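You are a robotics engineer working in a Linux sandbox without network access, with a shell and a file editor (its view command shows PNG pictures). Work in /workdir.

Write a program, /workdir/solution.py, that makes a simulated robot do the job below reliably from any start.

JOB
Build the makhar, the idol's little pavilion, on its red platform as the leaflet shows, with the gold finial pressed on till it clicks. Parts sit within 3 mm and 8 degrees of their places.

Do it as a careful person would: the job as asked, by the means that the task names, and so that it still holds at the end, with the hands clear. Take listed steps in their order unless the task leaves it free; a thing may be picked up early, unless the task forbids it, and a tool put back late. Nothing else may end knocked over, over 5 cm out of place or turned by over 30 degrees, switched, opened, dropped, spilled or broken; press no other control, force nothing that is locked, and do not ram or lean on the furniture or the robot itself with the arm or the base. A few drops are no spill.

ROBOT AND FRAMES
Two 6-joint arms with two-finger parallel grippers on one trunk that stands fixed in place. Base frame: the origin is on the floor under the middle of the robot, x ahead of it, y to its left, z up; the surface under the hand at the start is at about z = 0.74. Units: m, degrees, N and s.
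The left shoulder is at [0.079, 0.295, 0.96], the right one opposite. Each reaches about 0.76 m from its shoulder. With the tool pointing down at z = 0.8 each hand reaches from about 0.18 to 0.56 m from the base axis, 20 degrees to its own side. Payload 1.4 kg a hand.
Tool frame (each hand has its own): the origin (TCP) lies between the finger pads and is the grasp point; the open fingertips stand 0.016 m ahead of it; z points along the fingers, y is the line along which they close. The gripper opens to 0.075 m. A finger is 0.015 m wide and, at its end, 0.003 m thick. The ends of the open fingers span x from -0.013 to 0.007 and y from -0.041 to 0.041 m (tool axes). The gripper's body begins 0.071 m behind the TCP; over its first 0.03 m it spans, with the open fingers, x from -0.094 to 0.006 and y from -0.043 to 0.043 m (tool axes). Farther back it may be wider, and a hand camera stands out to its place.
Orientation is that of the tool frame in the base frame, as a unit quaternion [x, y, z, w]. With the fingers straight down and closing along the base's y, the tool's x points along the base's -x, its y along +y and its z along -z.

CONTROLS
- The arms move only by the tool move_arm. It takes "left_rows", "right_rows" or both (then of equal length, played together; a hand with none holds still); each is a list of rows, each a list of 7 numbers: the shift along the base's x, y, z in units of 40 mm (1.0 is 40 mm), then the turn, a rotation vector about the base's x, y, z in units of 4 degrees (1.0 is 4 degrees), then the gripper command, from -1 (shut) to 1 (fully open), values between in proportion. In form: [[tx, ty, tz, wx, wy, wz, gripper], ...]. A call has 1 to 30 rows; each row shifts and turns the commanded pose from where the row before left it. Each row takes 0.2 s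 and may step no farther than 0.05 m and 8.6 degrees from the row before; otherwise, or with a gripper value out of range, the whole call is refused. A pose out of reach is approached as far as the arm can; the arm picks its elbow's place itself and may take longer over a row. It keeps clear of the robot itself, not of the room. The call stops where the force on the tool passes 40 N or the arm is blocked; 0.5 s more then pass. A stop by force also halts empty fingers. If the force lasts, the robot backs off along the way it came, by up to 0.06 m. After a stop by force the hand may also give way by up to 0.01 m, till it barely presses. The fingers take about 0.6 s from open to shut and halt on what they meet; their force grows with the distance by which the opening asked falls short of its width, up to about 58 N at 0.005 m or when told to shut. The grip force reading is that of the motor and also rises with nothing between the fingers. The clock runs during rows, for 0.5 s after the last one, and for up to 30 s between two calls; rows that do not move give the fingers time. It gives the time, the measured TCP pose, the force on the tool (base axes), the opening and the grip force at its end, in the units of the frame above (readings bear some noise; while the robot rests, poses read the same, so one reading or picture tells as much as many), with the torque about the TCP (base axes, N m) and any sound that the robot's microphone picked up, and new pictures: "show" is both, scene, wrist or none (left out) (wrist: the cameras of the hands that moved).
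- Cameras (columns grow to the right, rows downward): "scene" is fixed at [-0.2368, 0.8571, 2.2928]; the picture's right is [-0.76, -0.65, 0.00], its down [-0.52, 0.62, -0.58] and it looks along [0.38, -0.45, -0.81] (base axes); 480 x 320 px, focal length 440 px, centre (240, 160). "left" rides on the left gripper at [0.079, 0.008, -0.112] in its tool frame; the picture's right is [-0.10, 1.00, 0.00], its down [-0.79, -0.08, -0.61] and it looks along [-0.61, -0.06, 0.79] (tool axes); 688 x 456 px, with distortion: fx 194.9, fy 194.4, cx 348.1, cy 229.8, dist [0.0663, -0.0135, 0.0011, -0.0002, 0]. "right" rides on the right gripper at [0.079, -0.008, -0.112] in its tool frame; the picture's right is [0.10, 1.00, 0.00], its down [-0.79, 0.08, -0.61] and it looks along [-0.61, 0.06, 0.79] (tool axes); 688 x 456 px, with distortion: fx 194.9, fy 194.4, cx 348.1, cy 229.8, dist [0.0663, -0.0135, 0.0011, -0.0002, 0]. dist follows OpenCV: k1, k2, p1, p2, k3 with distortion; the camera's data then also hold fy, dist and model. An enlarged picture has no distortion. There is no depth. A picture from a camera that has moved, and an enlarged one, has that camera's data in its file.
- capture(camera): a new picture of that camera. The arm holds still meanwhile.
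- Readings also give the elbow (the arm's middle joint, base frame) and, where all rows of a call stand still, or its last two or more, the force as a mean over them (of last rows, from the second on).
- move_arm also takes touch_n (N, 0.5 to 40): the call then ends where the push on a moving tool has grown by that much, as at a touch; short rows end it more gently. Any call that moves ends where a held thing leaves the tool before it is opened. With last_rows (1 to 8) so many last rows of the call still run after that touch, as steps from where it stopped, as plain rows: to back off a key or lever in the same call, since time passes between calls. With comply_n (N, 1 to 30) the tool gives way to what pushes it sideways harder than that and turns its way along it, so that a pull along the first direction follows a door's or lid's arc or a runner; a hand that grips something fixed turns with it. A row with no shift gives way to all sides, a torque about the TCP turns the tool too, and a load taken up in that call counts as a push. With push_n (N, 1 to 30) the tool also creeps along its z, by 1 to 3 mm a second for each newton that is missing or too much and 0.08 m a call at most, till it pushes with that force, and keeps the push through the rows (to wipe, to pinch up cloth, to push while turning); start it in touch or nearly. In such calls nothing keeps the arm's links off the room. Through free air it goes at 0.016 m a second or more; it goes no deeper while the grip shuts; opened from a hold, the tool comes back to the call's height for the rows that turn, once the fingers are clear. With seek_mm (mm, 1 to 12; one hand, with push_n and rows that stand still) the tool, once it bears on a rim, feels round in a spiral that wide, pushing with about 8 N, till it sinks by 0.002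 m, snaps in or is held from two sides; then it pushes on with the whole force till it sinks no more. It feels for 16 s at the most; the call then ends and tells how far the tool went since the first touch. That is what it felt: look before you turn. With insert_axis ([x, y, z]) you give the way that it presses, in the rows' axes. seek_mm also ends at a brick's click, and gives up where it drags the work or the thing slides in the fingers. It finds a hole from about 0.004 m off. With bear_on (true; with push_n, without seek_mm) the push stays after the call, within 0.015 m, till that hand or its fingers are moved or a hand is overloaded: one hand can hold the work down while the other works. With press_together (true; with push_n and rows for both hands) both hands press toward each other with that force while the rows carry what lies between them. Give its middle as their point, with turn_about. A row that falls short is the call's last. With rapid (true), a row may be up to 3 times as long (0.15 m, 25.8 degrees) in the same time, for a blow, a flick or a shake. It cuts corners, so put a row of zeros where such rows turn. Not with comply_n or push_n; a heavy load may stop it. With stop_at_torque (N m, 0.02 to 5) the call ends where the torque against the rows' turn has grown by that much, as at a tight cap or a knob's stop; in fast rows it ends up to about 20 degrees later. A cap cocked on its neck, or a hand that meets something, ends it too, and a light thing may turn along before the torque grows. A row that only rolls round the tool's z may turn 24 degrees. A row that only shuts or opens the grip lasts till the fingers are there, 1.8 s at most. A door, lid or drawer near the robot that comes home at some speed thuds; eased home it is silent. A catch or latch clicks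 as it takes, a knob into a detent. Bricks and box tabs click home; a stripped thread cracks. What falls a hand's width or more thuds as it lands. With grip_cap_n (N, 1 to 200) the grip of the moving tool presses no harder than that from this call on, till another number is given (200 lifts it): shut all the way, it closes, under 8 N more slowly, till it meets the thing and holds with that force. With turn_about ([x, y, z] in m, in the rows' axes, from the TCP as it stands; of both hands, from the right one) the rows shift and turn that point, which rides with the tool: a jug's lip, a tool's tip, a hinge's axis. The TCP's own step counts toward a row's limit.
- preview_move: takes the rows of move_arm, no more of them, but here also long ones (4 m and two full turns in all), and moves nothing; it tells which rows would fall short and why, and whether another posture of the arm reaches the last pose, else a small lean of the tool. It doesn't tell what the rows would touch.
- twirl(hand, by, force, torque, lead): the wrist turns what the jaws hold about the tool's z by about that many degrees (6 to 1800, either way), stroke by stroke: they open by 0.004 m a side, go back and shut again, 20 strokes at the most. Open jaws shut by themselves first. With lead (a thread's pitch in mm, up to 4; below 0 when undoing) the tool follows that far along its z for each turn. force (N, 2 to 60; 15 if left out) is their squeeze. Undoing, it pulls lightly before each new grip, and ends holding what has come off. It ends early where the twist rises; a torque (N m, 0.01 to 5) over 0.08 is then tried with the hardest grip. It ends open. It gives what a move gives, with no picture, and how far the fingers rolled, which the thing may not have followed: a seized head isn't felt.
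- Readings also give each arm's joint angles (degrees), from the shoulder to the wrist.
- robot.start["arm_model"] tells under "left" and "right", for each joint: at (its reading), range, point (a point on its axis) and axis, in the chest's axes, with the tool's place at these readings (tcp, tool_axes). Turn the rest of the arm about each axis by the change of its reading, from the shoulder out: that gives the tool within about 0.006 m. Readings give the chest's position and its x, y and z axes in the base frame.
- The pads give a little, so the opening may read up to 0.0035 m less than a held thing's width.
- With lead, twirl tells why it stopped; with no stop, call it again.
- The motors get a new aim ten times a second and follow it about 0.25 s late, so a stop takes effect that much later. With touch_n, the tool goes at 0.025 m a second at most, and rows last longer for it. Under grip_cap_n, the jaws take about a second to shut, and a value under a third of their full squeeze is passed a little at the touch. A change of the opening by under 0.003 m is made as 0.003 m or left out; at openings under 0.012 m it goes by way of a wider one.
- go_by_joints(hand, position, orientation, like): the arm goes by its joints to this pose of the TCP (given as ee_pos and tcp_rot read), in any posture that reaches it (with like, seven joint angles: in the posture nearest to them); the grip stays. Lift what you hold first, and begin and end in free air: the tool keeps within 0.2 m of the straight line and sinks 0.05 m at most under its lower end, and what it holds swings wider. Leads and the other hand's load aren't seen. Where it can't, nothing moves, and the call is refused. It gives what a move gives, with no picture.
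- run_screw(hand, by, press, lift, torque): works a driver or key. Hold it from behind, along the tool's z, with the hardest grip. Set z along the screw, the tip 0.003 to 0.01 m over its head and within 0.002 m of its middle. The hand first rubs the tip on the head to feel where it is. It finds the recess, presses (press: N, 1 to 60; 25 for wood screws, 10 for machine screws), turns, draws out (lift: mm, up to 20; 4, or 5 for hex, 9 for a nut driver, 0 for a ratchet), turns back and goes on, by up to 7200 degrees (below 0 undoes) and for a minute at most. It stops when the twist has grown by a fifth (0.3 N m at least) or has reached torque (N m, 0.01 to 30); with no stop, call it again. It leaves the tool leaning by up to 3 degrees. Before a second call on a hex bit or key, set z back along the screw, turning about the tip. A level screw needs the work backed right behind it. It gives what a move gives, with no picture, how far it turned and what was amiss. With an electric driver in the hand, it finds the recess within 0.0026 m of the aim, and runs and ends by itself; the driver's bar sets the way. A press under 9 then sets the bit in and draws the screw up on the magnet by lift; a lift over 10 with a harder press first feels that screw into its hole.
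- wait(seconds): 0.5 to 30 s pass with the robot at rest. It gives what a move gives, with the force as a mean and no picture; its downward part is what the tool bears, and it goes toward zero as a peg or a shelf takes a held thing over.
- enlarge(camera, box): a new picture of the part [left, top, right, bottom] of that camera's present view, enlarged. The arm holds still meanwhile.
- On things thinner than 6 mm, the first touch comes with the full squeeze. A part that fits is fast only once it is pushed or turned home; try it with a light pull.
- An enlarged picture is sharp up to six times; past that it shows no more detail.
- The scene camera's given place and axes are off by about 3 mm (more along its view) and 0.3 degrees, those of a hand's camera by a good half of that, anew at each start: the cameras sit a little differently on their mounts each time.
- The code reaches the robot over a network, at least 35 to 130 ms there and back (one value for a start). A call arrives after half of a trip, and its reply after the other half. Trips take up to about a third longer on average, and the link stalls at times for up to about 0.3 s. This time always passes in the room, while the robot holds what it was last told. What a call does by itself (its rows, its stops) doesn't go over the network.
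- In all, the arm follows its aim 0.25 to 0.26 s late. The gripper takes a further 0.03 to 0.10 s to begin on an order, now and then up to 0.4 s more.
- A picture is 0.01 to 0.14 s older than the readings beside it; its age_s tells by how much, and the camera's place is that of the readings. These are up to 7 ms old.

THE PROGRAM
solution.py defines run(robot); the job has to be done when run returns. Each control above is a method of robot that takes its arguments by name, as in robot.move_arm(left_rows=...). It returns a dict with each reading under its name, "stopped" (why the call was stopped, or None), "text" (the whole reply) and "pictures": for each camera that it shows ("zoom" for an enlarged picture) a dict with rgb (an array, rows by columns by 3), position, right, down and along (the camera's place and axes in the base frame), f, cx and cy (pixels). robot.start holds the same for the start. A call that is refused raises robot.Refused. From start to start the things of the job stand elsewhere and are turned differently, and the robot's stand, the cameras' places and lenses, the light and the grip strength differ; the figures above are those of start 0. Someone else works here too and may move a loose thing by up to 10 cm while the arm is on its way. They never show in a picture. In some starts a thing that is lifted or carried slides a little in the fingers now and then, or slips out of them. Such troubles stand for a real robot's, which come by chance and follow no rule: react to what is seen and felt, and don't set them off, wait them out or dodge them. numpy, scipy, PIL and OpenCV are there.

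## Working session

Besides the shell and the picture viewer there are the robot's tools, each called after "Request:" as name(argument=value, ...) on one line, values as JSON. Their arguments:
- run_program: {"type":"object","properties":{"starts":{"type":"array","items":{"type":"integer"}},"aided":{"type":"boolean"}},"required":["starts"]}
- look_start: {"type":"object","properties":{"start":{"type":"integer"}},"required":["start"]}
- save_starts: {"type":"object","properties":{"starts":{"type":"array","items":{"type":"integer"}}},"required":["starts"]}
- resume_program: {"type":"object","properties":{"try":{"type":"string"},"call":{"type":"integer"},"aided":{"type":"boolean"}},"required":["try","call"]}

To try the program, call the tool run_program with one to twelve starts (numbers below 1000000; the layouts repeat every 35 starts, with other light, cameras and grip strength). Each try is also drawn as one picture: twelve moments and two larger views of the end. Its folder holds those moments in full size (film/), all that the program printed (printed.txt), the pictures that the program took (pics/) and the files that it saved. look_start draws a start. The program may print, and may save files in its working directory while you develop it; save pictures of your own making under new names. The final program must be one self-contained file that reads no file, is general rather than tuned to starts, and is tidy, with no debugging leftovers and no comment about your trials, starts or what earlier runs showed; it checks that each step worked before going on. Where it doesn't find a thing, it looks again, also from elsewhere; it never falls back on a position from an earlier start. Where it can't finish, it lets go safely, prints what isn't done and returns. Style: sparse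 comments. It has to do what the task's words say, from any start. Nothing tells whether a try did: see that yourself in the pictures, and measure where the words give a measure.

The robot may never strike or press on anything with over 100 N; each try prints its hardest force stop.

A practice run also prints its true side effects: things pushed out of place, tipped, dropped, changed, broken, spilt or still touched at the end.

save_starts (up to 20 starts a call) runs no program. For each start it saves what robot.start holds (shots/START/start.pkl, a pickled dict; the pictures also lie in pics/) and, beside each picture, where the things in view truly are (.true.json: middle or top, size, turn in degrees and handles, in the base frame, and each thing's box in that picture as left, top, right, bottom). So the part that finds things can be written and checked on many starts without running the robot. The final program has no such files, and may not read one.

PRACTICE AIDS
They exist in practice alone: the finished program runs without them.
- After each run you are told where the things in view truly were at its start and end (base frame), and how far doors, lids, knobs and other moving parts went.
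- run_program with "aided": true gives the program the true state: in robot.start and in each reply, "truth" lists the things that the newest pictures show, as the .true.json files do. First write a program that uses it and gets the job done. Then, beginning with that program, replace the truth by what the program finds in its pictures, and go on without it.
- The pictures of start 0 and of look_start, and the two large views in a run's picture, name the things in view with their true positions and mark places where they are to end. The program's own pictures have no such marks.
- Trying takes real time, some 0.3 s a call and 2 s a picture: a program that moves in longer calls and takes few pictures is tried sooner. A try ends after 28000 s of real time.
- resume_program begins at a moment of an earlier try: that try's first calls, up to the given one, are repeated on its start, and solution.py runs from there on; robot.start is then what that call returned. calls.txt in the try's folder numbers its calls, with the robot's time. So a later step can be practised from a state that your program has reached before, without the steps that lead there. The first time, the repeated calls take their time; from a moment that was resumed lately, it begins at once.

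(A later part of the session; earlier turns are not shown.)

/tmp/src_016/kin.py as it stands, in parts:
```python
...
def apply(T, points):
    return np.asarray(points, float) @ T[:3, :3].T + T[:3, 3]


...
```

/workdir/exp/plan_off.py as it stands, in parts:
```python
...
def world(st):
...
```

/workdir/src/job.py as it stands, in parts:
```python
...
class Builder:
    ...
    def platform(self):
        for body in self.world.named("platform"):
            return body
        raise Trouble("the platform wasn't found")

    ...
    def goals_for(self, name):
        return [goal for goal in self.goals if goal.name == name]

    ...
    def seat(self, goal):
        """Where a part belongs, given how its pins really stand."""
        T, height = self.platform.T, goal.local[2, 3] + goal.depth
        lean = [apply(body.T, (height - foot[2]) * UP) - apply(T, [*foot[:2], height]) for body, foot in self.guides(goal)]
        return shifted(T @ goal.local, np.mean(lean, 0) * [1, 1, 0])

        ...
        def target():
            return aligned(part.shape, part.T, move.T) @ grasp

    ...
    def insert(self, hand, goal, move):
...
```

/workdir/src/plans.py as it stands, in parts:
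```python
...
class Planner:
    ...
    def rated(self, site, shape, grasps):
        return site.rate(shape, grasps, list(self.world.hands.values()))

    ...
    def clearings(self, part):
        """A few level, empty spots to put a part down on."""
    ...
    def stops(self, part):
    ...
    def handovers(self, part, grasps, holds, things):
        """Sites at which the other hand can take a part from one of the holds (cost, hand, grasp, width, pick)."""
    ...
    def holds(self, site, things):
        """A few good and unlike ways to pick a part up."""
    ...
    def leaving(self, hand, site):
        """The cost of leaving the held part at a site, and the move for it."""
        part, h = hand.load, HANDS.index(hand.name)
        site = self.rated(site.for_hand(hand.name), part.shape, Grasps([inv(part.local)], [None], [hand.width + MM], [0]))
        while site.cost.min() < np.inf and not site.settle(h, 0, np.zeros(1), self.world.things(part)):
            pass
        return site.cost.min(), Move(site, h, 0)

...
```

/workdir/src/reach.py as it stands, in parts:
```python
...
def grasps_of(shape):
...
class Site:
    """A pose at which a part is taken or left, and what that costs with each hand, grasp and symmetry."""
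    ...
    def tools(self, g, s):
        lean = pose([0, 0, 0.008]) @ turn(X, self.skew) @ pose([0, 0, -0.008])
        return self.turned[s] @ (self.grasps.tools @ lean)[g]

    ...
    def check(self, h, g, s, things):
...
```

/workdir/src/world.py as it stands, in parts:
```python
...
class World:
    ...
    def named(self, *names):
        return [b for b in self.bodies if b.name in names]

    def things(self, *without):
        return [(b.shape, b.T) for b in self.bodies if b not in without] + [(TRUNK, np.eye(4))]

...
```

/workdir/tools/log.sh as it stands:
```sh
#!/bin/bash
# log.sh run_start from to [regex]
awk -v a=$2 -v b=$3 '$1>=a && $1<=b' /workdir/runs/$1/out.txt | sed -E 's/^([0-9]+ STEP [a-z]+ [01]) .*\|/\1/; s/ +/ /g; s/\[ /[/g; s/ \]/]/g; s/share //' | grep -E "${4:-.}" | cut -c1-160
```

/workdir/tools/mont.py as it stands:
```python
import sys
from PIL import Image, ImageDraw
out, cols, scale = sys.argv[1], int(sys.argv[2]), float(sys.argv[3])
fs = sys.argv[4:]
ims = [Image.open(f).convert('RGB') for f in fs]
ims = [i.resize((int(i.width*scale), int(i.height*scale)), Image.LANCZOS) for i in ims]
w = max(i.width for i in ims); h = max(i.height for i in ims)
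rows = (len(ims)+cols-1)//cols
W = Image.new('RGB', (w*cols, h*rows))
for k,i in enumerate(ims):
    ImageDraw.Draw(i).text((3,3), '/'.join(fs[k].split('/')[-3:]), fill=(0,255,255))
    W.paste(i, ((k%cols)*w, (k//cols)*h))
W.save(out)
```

```bash
cd /workdir
tools/log.sh 020_start9 183 208; echo; tools/log.sh 020_start15 180 232; echo; tools/log.sh 020_start2 675 696 | uniq -f1
```

```text
183 STEP right 0 [1.11 -0.09 -0.84 0.08 -0.11 0.16]
184 STEP right 0 [0.37 0.58 -0.4 0.21 -0.25 0.31]
185 LOOK right platform 0.49 n 289 q 0.91 s 6 [-1.13 0.4 0.59 0.04 -0.03 0.33] #112
186 LOOK right back panel 0.90 n 52 q 0.84 s 0 [-0.08 0.4 -0.65 -0.35 -0.08 0.06] #113
187 LOOK left platform 0.73 n 300 q 0.88 s 4 [-0.33 -0.32 0.24 -0.03 -0.01 0.26] #114
188 LOOK left back panel 0.58 n 77 q 0.99 s 1 [0.77 0.14 -0.13 0.07 -0.53 0.06] #115
188 PLACED back panel [0.67 0.21] [-0.45 -0.41 -0.28 -0.21 -0.03 -0.] 0
188 CHECKPOINT railing real 174 cpu 13 sim 117
188 PLAN railing [4.9, inf]
188 PICK railing left rest [0.49 -0.14 0.79] lean 38 grasp [12.25 -3.25 39.96] [0.46 0.41 -0.79]
192 TRAVEL right 3 [0.26 -0.44 1.03] [-0.54 2.06 1.41 -0.3 -0.28 0.39] care 1
194 TRAVEL left 4 [0.47 -0.12 0.82] [-2.08 -1.55 1.43 -0.32 0.31 -0.62] care 1
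195 LOOK left railing 0.58 n 65 q 0.75 s 1 [0.41 -0.4 0.6 0.23 0.15 0.16] #116
196 STEP left 0 [2.29 -2.01 11.71 -0.44 -1.1 0.23]
197 LOOK left railing 0.61 n 70 q 0.86 s 9 [2.49 -1.57 -0.54 -0.28 7.57 -0.15] 1.5 #117
198 STEP left 0 [-9.15 3.66 -13.13 1.61 2.39 -0.25]
199 STEP left 0 [1.72 -3.07 1.86 -0.82 -0.51 -0.28]
200 STEP left 0 [-2.34 0.76 -7.15 0.24 0.65 -0.16]
201 STEP left 0 [0.03 0.26 -1.39 0.11 0.06 0.06]
202 TEXT stopped in row 2 (left hand): the arm was blocked; the commanded pose is now the measured one ['stops so far: 1']
204 STEP left 0 [3.4 -1.85 -9.69 -0.25 -0.58 1.23]
205 STEP left 0 [1.95 1. -1.75 0.27 -0.13 1.86]
205 TROUBLE stopped in row 2 (left hand): the arm was blocked; the commanded pose is now the measured one
205 PLAN railing [inf, inf]
205 TROUBLE no railing can be brought to its place
205 PLAN railing [inf, inf]
205 TROUBLE no railing can be brought to its place
205 PLAN railing [inf, inf]
205 TROUBLE no railing can be brought to its place
205 PLAN railing [inf, inf]
205 TROUBLE no railing can be brought to its place
205 PLAN railing [inf, inf]
205 TROUBLE no railing can be brought to its place
205 PLAN railing [inf, inf]
205 TROUBLE no railing can be brought to its place
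205 PLAN railing [inf, inf]
205 TROUBLE no railing can be brought to its place
205 PLAN railing [inf, inf]
205 TROUBLE no railing can be brought to its place
205 PLAN railing [inf, inf]
205 TROUBLE no railing can be brought to its place
205 PLAN railing [inf, inf]
205 TROUBLE no railing can be brought to its place
205 PLAN railing [inf, inf]
205 TROUBLE no railing can be brought to its place
207 TRAVEL left 3 [0.26 0.44 1.03] [3.25 0.62 0.99 0.88 0.93 1.83] care 1
208 END placed 2 real 239 cpu 35 sim 172 mem 155

181 BEAR right 2.5 [-0.94 -0.34 -3.74 -0.17 0.16 0.05] [-6.1, -6.3, -1.1] w 5.2
181 ENTRY [-1.2 -0.6 -7.35 -0.17 0.16 0.05]
182 STEP right 1 [0.31 -0.05 0.44 -0. -0.04 0.02]
182 SEATED [0.37 -0.06 -0.55 -0. -0.04 0.02]
185 STEP right 0 [1.41 -1.49 -1.59 -0.2 -0.19 -0.04]
186 STEP right 0 [-0.9 0.07 -1.83 -0.38 0.24 0.16]
187 LOOK right platform 0.61 n 300 q 0.83 s 1 [-0.48 0.28 0.27 0.04 -0.06 -0.02] #111
188 LOOK right back panel 0.91 n 40 q 0.98 s 2 [2.11 -3.41 -1.22 3.21 2.28 0.12] #112
189 LOOK left platform 0.71 n 300 q 0.80 s 1 [0.21 0.2 -0.05 0.09 -0.05 0.03] #113
190 LOOK left back panel 0.65 n 84 q 0.96 s 0 [0.24 0.14 -0.07 0.04 0.19 0.06] #114
190 PLACED back panel [0.81 3.62] [0.48 0.49 -0.43 3.62 -0.01 0.01] 0
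190 CHECKPOINT railing real 173 cpu 11 sim 127
190 PLAN railing [5.4, inf]
190 PICK railing left rest [0.44 -0.17 0.8] lean 32 grasp [-5.19 -3.25 46.68] [0.35 0.41 -0.84]
192 TRAVEL right 3 [0.26 -0.44 1.03] [-0.67 1.76 0.78 -0.09 -0.2 -0.05] care 1
194 TRAVEL left 4 [0.42 -0.16 0.83] [1.86 2.83 0.06 -0.2 0.21 0.23] care 1
195 LOOK left railing 0.59 n 72 q 0.95 s 2 [1.02 1.06 -0.57 -0.1 -0.37 0.41] #115
196 STEP left 0 [0.35 -1.1 3.31 -0.47 -0.17 -0.03]
197 LOOK left railing 0.54 n 62 q 0.95 s 3 [-0.45 0.4 -0.74 -0.03 -0.09 0.13] #116
198 STEP left 0 [-2.53 1.02 0.86 0.16 -0.04 -0.28]
199 STEP left 0 [-1.62 -0.08 0.49 -0.06 -0.02 -0.1]
200 STEP left 0 [-0.32 -1.4 1.22 -0.17 -0.12 -0.16]
201 TEXT stopped in row 2 (left hand): the arm was blocked; the commanded pose is now the measured one ['stops so far: 1']
203 STEP left 0 [4.24 2.4 -6.1 0.27 -0.3 2.41]
204 STEP left 0 [3.64 4.23 -5.39 0.87 -0.11 1.98]
204 TROUBLE stopped in row 2 (left hand): the arm was blocked; the commanded pose is now the measured one
204 PLAN railing [7.4, inf]
204 PICK railing left rest [0.44 -0.17 0.8] lean 32 grasp [-5.19 -3.25 46.68] [0.35 0.41 -0.84]
205 TRAVEL left 2 [0.42 -0.16 0.83] [3.01 3.81 -7. 0.79 -0.16 2.54] care 1
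207 LOOK left railing 0.51 n 48 q 0.96 s 17 [-5.61 -2.78 -0.76 -0.48 -8.01 0.83] #117
208 STEP left 0 [2.17 1.41 -1.53 0.1 -0.16 0.17]
209 LOOK left railing 0.53 n 57 q 0.93 s 3 [-0.43 0.54 1.56 0.18 0.06 0.25] #118
210 STEP left 0 [-2.64 -1.01 3.05 -0.22 -0.09 -0.09]
211 STEP left 0 [-1.06 -1.03 3.65 -0.3 -0.18 -0.33]
212 STEP left 0 [-0.47 -1.23 2.51 -0.07 -0.07 -0.11]
213 STEP left 0 [-0.28 -0.94 1.14 0.02 0.02 0.01]
214 TEXT stopped in row 2 (left hand): the arm was blocked; the commanded pose is now the measured one ['stops so far: 2']
216 STEP left 0 [3.26 1.97 -4.43 0.01 -0.34 1.83]
217 STEP left 0 [-1.76 1.7 -4.02 0.48 -0.18 0.77]
217 TROUBLE stopped in row 2 (left hand): the arm was blocked; the commanded pose is now the measured one
217 PLAN railing [8.0, inf]
217 PICK railing left rest [0.43 -0.17 0.8] lean 30 grasp [-5.38 -1.66 47.16] [0.37 0.21 -0.9]
218 TRAVEL left 2 [0.42 -0.16 0.83] [-1.21 0.11 3.34 -0.01 -0.97 1.67] care 1
220 LOOK left railing 0.72 n 54 q 0.95 s 0 [0.46 -0.39 0.35 -0.04 -0.17 -0.24] #119
221 STEP left 0 [0.06 -2.25 3.3 -0.39 -0.31 -0.02]
222 LOOK left railing 0.88 n 46 q 0.98 s 4 [-0.67 -0.48 -1.44 0.23 0.11 -0.13] #120
223 STEP left 0 [-1.02 2.86 2.5 -0.2 -0.07 -0.1]
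224 STEP left 0 [-0.13 -0.22 0.47 -0.26 0.01 -0.14]
225 WIDTH 8.0 for 6.0
226 STEP left 0 [-12.14 6.04 -12.35 0.33 5.4 0.81]
227 STEP left 0 [-13.71 7.49 -23.5 0.9 5.75 0.91]
228 LOOK left railing 0.68 n 37 q 0.80 s 5 [-0.49 -1.31 1.35 -0.32 1.38 -0.27] #121
228 HELD [7.31 10.62] width 5.6
228 TROUBLE no railing can be brought to its place
228 TROUBLE no railing can be brought to its place
228 TROUBLE no railing can be brought to its place
228 TROUBLE no railing can be brought to its place
228 TROUBLE no railing can be brought to its place
228 TROUBLE no railing can be brought to its place
228 TROUBLE no railing can be brought to its place
228 TROUBLE no railing can be brought to its place
228 TROUBLE no railing can be brought to its place
232 TRAVEL left 3 [0.26 0.44 1.03] [1.8 3.5 4.59 1.71 -1.02 -1.44] care 1
232 END placed 2 real 253 cpu 20 sim 188 mem 145

676 STEP left 0 [3.64 -2.37 3.78 -0.56 -0.83 -0.13]
677 STEP left 0 [3.31 -1.63 5.13 -0.7 -1.45 -0.02]
678 LOOK left roof 0.89 n 300 q 0.94 s 0 [-0.28 -0.66 0.53 0.12 0.08 -0.19] #296
679 LOOK right platform 0.32 n 168 q 0.76 s 3 [0.75 0.5 -0.18 -0.04 0.01 0.09] #297
680 LOOK right roof 0.58 n 194 q 0.89 s 4 [0.31 -0.21 0.26 -0.26 0.2 0.14] #298
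680 PLACED roof [0.97 0.15] [0.63 -0.62 0.39 -0.05 -0.14 0.01] 0
680 CHECKPOINT corner dome real 794 cpu 34 sim 605
680 PLAN corner dome [2.1, 1.5, 1.3, 1.7]
680 PICK corner dome left rest [0.3 0.45 0.77] lean 45 grasp [-9.55 0. 16.3] [0.71 0. -0.71]
684 TRAVEL left 4 [0.28 0.47 0.8] [0.69 0.58 -1.22 0.25 0.12 -0.13] care 1
685 LOOK left corner dome 1.00 n 149 q 0.92 s 2 [1.67 -0.63 -0.29 -0.22 -0.33 0.] #299
686 STEP left 0 [-0.06 0.87 0.2 0.01 0.07 0.17]
687 LOOK left corner dome 1.00 n 149 q 0.91 s 1 [0.51 -0.39 -0.5 0.27 0.09 -0.] #300
688 STEP left 0 [0.59 -0.54 -0.56 -0.2 0.21 0.24]
689 WIDTH 22.5 for 24.0
690 STEP left 0 [0.99 1.53 1.09 0.17 -0.17 0.03]
691 STEP left 0 [0.85 0.73 0.18 0.31 -0.23 0.03]
692 LOOK left corner dome 0.84 n 115 q 0.93 s 0 [0.22 -0.25 -0.01 0.14 -0.09 -0.] #301
692 HELD [1.37 0.24] width 22.5
692 TROUBLE no corner dome can be brought to its place
694 TRAVEL left 2 [0.26 0.44 1.03] [-0.08 -0.89 -0.51 0.18 -0.26 -0.14] care 1
696 TRAVEL right 2 [0.26 -0.44 1.03] [-2.22 -0.23 -0.53 -0.14 -0.25 0.15] care 1
696 END placed 13 real 817 cpu 35 sim 628 mem 154
```

```bash
cd /workdir; export OPENBLAS_NUM_THREADS=1; cat > exp/cp.py <<'E'
import sys,pickle,glob,time; sys.path[:0]=['/workdir/src','/workdir/exp']
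from job import *
np.set_printoptions(precision=3,suppress=True,linewidth=160)
def load(run,n): return pickle.load(open(f'/workdir/runs/{run}/cp{n}.pkl','rb'))[0]
def lean(T): return round(deg(np.arccos(-T[2,2])))
def full(site,things):
    """check every option"""
    for h in range(2):
        g,s=np.nonzero((site.cost[h]<np.inf)&~site.checked[h]); n=len(g)
        for k in range(0,n,50): site.check(h,g[k:k+50],s[k:k+50],things)
        print(site.kind,HANDS[h],'reach',n,'free',(site.cost[h]<np.inf).sum(),'best %.1f'%site.cost[h].min(), 'widths',sorted(set((site.grasps.widths[(site.cost[h]<np.inf).any(1)]*1000).round())))
    return site
E
python - <<'E'
import sys; sys.path.insert(0,'exp')
from cp import *
for run,n in (('020_start9',188),('020_start15',190)):
    B=load(run,n); P=B.planner; W=B.world
    goal=max(B.goals_for('railing'),key=lambda g:(B.platform.T@g.local)[0,3]); part=W.named('railing')[0]; G=grasps_of(part.shape)
    print(run,len(G.costs),{w:(G.widths==w).sum() for w in set(G.widths)})
    t=full(P.rated(P.target(goal,B.platform.T),part.shape,G),W.things(part))
    for part in W.named('railing'):
        s=full(P.rated(Site('rest',part.T,.03),part.shape,G),W.things(part))
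        for h in range(2):
            for nm,x in(('src',s),('tgt',t)):
                print('  ',HANDS[h],nm,{round(w*1000):sorted({round(deg(np.arccos(-G.tools[g][2,2]))) for g in np.flatnonzero((x.cost[h].min(1)<np.inf)&(G.widths==w))}) for w in set(G.widths)})
E
```

```text
020_start9 336 {np.float64(0.064): np.int64(192), np.float64(0.006): np.int64(144)}
goal left reach 41 free 1 best 1.4 widths [np.float64(6.0)]
goal right reach 16 free 0 best inf widths []
rest left reach 20 free 15 best 0.1 widths [np.float64(6.0), np.float64(64.0)]
rest right reach 99 free 79 best 0.0 widths [np.float64(6.0), np.float64(64.0)]
   left src {64: [45, 52, 60], 6: [45, 52]}
   left tgt {64: [], 6: [30]}
   right src {64: [0, 8, 15, 23, 30, 38, 45, 52, 60], 6: [0, 8, 15, 22, 23, 30, 38, 45, 52]}
   right tgt {64: [], 6: []}
rest left reach 0 free 0 best inf widths []
rest right reach 116 free 104 best 0.0 widths [np.float64(6.0), np.float64(64.0)]
   left src {64: [], 6: []}
   left tgt {64: [], 6: [30]}
   right src {64: [0, 8, 15, 23, 30, 38, 45, 52, 60], 6: [0, 8, 15, 22, 23, 30, 38, 45, 52, 60]}
   right tgt {64: [], 6: []}
020_start15 336 {np.float64(0.064): np.int64(192), np.float64(0.006): np.int64(144)}
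goal left reach 44 free 2 best 1.8 widths [np.float64(6.0)]
goal right reach 20 free 0 best inf widths []
rest left reach 25 free 17 best 0.1 widths [np.float64(6.0), np.float64(64.0)]
rest right reach 115 free 92 best 0.0 widths [np.float64(6.0), np.float64(64.0)]
   left src {64: [45, 52, 60], 6: [30, 38, 45]}
   left tgt {64: [], 6: [23]}
   right src {64: [0, 8, 15, 23, 30, 38, 45, 52, 60], 6: [0, 8, 15, 22, 23, 30, 38, 45, 52]}
   right tgt {64: [], 6: []}
rest left reach 4 free 1 best 1.7 widths [np.float64(6.0)]
rest right reach 125 free 108 best 0.0 widths [np.float64(6.0), np.float64(64.0)]
   left src {64: [], 6: [52]}
   left tgt {64: [], 6: [23]}
   right src {64: [0, 8, 15, 23, 30, 38, 45, 52, 60], 6: [0, 8, 15, 22, 23, 30, 38, 45, 52]}
   right tgt {64: [], 6: []}
```

```bash
cd /workdir; export OPENBLAS_NUM_THREADS=1; ls runs/020_start8/cp* runs/020_start2/cp* | tr '\n' ' '; python - <<'E'
import sys; sys.path.insert(0,'exp')
from cp import *
B=load('020_start8',562); P=B.planner; W=B.world
print([ (h.root-h.base)*1000 for h in B.hands])
goal=max(B.goals_for('arch'),key=lambda g:(B.platform.T@g.local)[0,3]); part=W.named('arch')[0]; G=grasps_of(part.shape)
t=full(P.rated(P.target(goal,B.platform.T),part.shape,G),W.things(part))
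def show(x):
    for h in range(2):
        c=x.cost[h].min(1)+G.costs
        print('  ',HANDS[h],[(round(G.widths[g]*1000),round(G.contacts[g][0]*1000),lean(G.tools[g]),round(float(c[g]),1)) for g in np.argsort(c)[:40:4] if c[g]<np.inf])
show(t)
for part in W.named('arch'):
    show(full(P.rated(Site('rest',part.T,.03),part.shape,G),W.things(part)))
    print(P.clearings(part), len(P.stops(part)))
    src=P.rated(Site('rest',part.T,.03),part.shape,G); holds=P.holds(src,W.things(part))
    print([(round(float(h[0]),1),h[1].name,round(h[4].contact[0]*1000),lean(h[2])) for h in holds])
    airs=P.handovers(part,G,holds,W.things(part)); print(len(airs),[int(((a.cost[0].min(1)<np.inf)&(t.cost[0].min(1)<np.inf)).sum()) for a in airs])
E
```

```text
runs/020_start2/cp108.pkl runs/020_start2/cp148.pkl runs/020_start2/cp189.pkl runs/020_start2/cp236.pkl runs/020_start2/cp303.pkl runs/020_start2/cp346.pkl runs/020_start2/cp385.pkl runs/020_start2/cp422.pkl runs/020_start2/cp464.pkl runs/020_start2/cp508.pkl runs/020_start2/cp550.pkl runs/020_start2/cp594.pkl runs/020_start2/cp637.pkl runs/020_start2/cp680.pkl runs/020_start8/cp133.pkl runs/020_start8/cp186.pkl runs/020_start8/cp224.pkl runs/020_start8/cp308.pkl runs/020_start8/cp351.pkl runs/020_start8/cp389.pkl runs/020_start8/cp431.pkl runs/020_start8/cp471.pkl runs/020_start8/cp515.pkl runs/020_start8/cp562.pkl runs/020_start8/cp96.pkl [array([-6.812, -0.869, -0.462]), array([21.201,  2.043, -2.974])]
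goal left reach 132 free 0 best inf widths []
goal right reach 125 free 1 best 3.5 widths [np.float64(22.0)]
   left []
   right [(22, -25, 82, 4.7)]
rest left reach 83 free 0 best inf widths []
rest right reach 205 free 180 best 0.0 widths [np.float64(22.0)]
   left []
   right [(22, 0, 0, 0.3), (22, 0, 8, 0.3), (22, 0, 22, 0.4), (22, -25, 8, 0.4), (22, 25, 0, 0.4), (22, 25, 30, 0.5), (22, 25, 8, 0.5), (22, 25, 45, 0.5), (22, 25, 52, 0.5), (22, 50, 8, 0.7)]
[array([ 0.373, -0.495,  0.74 ])] 24
[(0.3, 'right', 0, 0), (0.3, 'right', 0, 38), (0.5, 'right', 25, 22), (0.7, 'right', 50, 8), (0.7, 'right', -50, 8), (0.7, 'right', -50, 30)]
60 [0, 0, 0, 0, 0, 0, 0, 0, 0, 0, 0, 0, 0, 0, 0, 0, 0, 0, 0, 0, 0, 0, 0, 0, 0, 0, 0, 0, 0, 0, 0, 0, 0, 0, 0, 0, 0, 0, 0, 0, 0, 0, 0, 0, 0, 0, 0, 0, 0, 0, 0, 0, 0, 0, 0, 0, 0, 0, 0, 0]
rest left reach 90 free 0 best inf widths []
rest right reach 181 free 154 best 0.1 widths [np.float64(22.0)]
   left []
   right [(22, 0, 30, 0.3), (22, 0, 23, 0.4), (22, -25, 23, 0.5), (22, 25, 15, 0.5), (22, 25, 30, 0.5), (22, -25, 15, 0.5), (22, 25, 52, 0.5), (22, 25, 38, 0.6), (22, -50, 23, 0.7), (22, 50, 15, 0.7)]
[array([ 0.373, -0.495,  0.74 ])] 24
[(0.3, 'right', 0, 30), (0.3, 'right', 0, 15), (0.5, 'right', 25, 52), (0.5, 'right', -25, 52), (0.6, 'right', 25, 38), (0.7, 'right', -50, 23)]
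60 [0, 0, 0, 0, 0, 0, 0, 0, 0, 0, 0, 0, 0, 0, 0, 0, 0, 0, 0, 0, 0, 0, 0, 0, 0, 0, 0, 0, 0, 0, 0, 0, 0, 0, 0, 0, 0, 0, 0, 0, 0, 0, 0, 0, 0, 0, 0, 0, 0, 0, 0, 0, 0, 0, 0, 0, 0, 0, 0, 0]
```

```bash
cd /workdir; export OPENBLAS_NUM_THREADS=1
python - <<'E'
import json
for s in range(35):
    t=json.load(open(f'shots/{s}/pics/000_scene.true.json'))['things']
    p=[x for x in t if x['name'].endswith('platform')][0]; r=[x for x in t if x['name'].endswith('pillar')]
    print(s,p['centre'][:2],p['yaw'],'pil x',r[0]['centre'][0] if r else None,end=' | ')
import sys; sys.path.insert(0,'exp')
from plan_off import *
print()
for st in (6,10,15):
    W,A=world(st); f=W.named('finial')[0]; p=W.named('platform')[0]; b=W.named('board')[0]; r=W.named('rack')[0]
    print(st,'fin foot',f.T[:3,3].round(3),'axis',f.T[:3,2].round(2),'plat corners',apply(p.T,box(102,79.5,[0])*MM)[:,:2].round(3).tolist(),'board',b.T[:2,3].round(3),'rack',r.T[:2,3].round(3))
E
grep -h "finial" runs/014_start6/out.txt | grep -E "LOOK|IDENT" | grep -v "corner dome n" | tail -5; grep -h "finial" /tmp/s10/out.txt | grep -E "LOOK|IDENT" | cut -c1-140 | head -12
```

```text
0 [0.49, 0.071] -92.0 pil x 0.61 | 1 [0.545, -0.043] -90.0 pil x 0.61 | 2 [0.464, 0.014] -102.0 pil x 0.61 | 3 [0.507, 0.05] -94.0 pil x 0.61 | 4 [0.414, -0.079] -87.0 pil x 0.61 | 5 [0.438, -0.104] -8.0 pil x 0.56 | 6 [0.46, -0.045] -95.0 pil x 0.61 | 7 [0.472, -0.083] -86.0 pil x 0.56 | 8 [0.551, 0.115] -86.0 pil x 0.61 | 9 [0.482, 0.07] 15.0 pil x 0.66 | 10 [0.477, -0.043] -91.0 pil x 0.61 | 11 [0.467, 0.065] 7.0 pil x 0.61 | 12 [0.47, 0.007] -81.0 pil x 0.66 | 13 [0.527, 0.056] -88.0 pil x 0.61 | 14 [0.508, 0.016] -88.0 pil x 0.61 | 15 [0.464, -0.003] 13.0 pil x 0.61 | 16 [0.465, 0.125] -14.0 pil x 0.66 | 17 [0.462, -0.091] -82.0 pil x 0.56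 | 18 [0.445, -0.107] -91.0 pil x 0.56 | 19 [0.524, -0.09] -101.0 pil x 0.61 | 20 [0.558, 0.109] -95.0 pil x 0.639 | 21 [0.498, -0.036] -85.0 pil x 0.61 | 22 [0.49, 0.061] -89.0 pil x 0.608 | 23 [0.514, 0.002] -85.0 pil x 0.61 | 24 [0.481, 0.126] -92.0 pil x 0.61 | 25 [0.483, 0.025] -91.0 pil x 0.61 | 26 [0.508, 0.008] -85.0 pil x 0.61 | 27 [0.497, 0.108] -86.0 pil x 0.61 | 28 [0.473, -0.042] -91.0 pil x 0.61 | 29 [0.452, -0.092] -84.0 pil x 0.56 | 30 [0.455, -0.097] -95.0 pil x 0.56 | 31 [0.466, -0.055] 168.0 pil x 0.61 | 32 [0.516, 0.005] 78.0 pil x 0.61 | 33 [0.461, 0.013] 77.0 pil x 0.66 | 34 [0.533, -0.094] -95.0 pil x 0.61 | 
6 fin foot [0.39  0.076 0.75 ] axis [ 1.   -0.03  0.  ] plat corners [[0.391, 0.064], [0.549, 0.05], [0.373, -0.139], [0.531, -0.153]] board [0.474 0.246] rack [ 0.474 -0.325]
10 fin foot [0.482 0.061 0.755] axis [ 0.89 -0.24 -0.37] plat corners [[0.395, 0.049], [0.554, 0.044], [0.389, -0.155], [0.548, -0.16]] board [0.47  0.234] rack [ 0.465 -0.337]
15 fin foot [0.519 0.114 0.75 ] axis [-0.55  0.83  0.1 ] plat corners [[0.387, -0.105], [0.351, 0.05], [0.586, -0.06], [0.55, 0.095]] board [0.477 0.293] rack [ 0.474 -0.278]
IDENT left [0.4  0.07] finial n 119 q 0.95 s 0 tilt 90 {'corner dome': 0.34, 'finial': 0.95} #12
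LOOK right finial share 0.62 n 86 q 0.92 s 0 [ 0.2  -0.19 -0.36  0.    0.01 -0.11]  #21
LOOK left finial share 1.00 n 125 q 0.92 s 1 [-0.06  0.09 -0.1  -0.   -0.07  0.01]  #56
277 IDENT left [0.35 0.29 0.75] finial n 57 q 0.92 s 1 tilt 1 {'corner dome': 0.81, 'finial': 0.92} #9
278 IDENT left [0.48 0.44 0.74] corner dome n 68 q 0.73 s 0 tilt 1 {'corner dome': 0.73, 'finial': 0.75} #10
279 IDENT left [0.47 0.06 0.76] finial n 70 q 0.94 s 0 tilt 113 {'corner dome': 0.7, 'finial': 0.94} #11
280 IDENT left [0.68 0.19 0.74] corner dome n 59 q 0.68 s 0 tilt 1 {'corner dome': 0.73, 'finial': 0.72} #12
287 LOOK right finial share 0.35 n 25 q 0.91 s 1 [ 0.42 -0.38 -0.58 -0.33 -0.94 -0.13]  #20
314 LOOK left finial share 1.00 n 67 q 0.81 s 9 [-2.82 -3.99  4.3  13.68 -7.91  0.09] 1.5 #50
315 LOOK left finial share 1.00 n 65 q 0.90 s 1 [ 0.67  0.24 -0.36 -0.01 -1.06  0.67]  #51
317 IDENT left [0.53 0.41 0.74] corner dome n 88 q 0.72 s 0 tilt 1 {'corner dome': 0.72, 'finial': 0.71} #52
318 IDENT left [0.41 0.03 0.77] finial n 59 q 0.37 s 0 tilt 0 {'corner dome': 0.4, 'finial': 0.39} #53
335 LOOK right finial share 1.00 n 53 q 0.78 s 3 [-1.01 -2.18  1.48  9.23 -2.47  0.68] 0.8 #72
```

```bash
cd /workdir; python tools/mont.py /tmp/a.png 2 1.0 runs/014_start6/k/12.jpg runs/014_start6/k/56.jpg /tmp/s10/11.jpg /tmp/s10/50.jpg
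```

```text
(no output)
```

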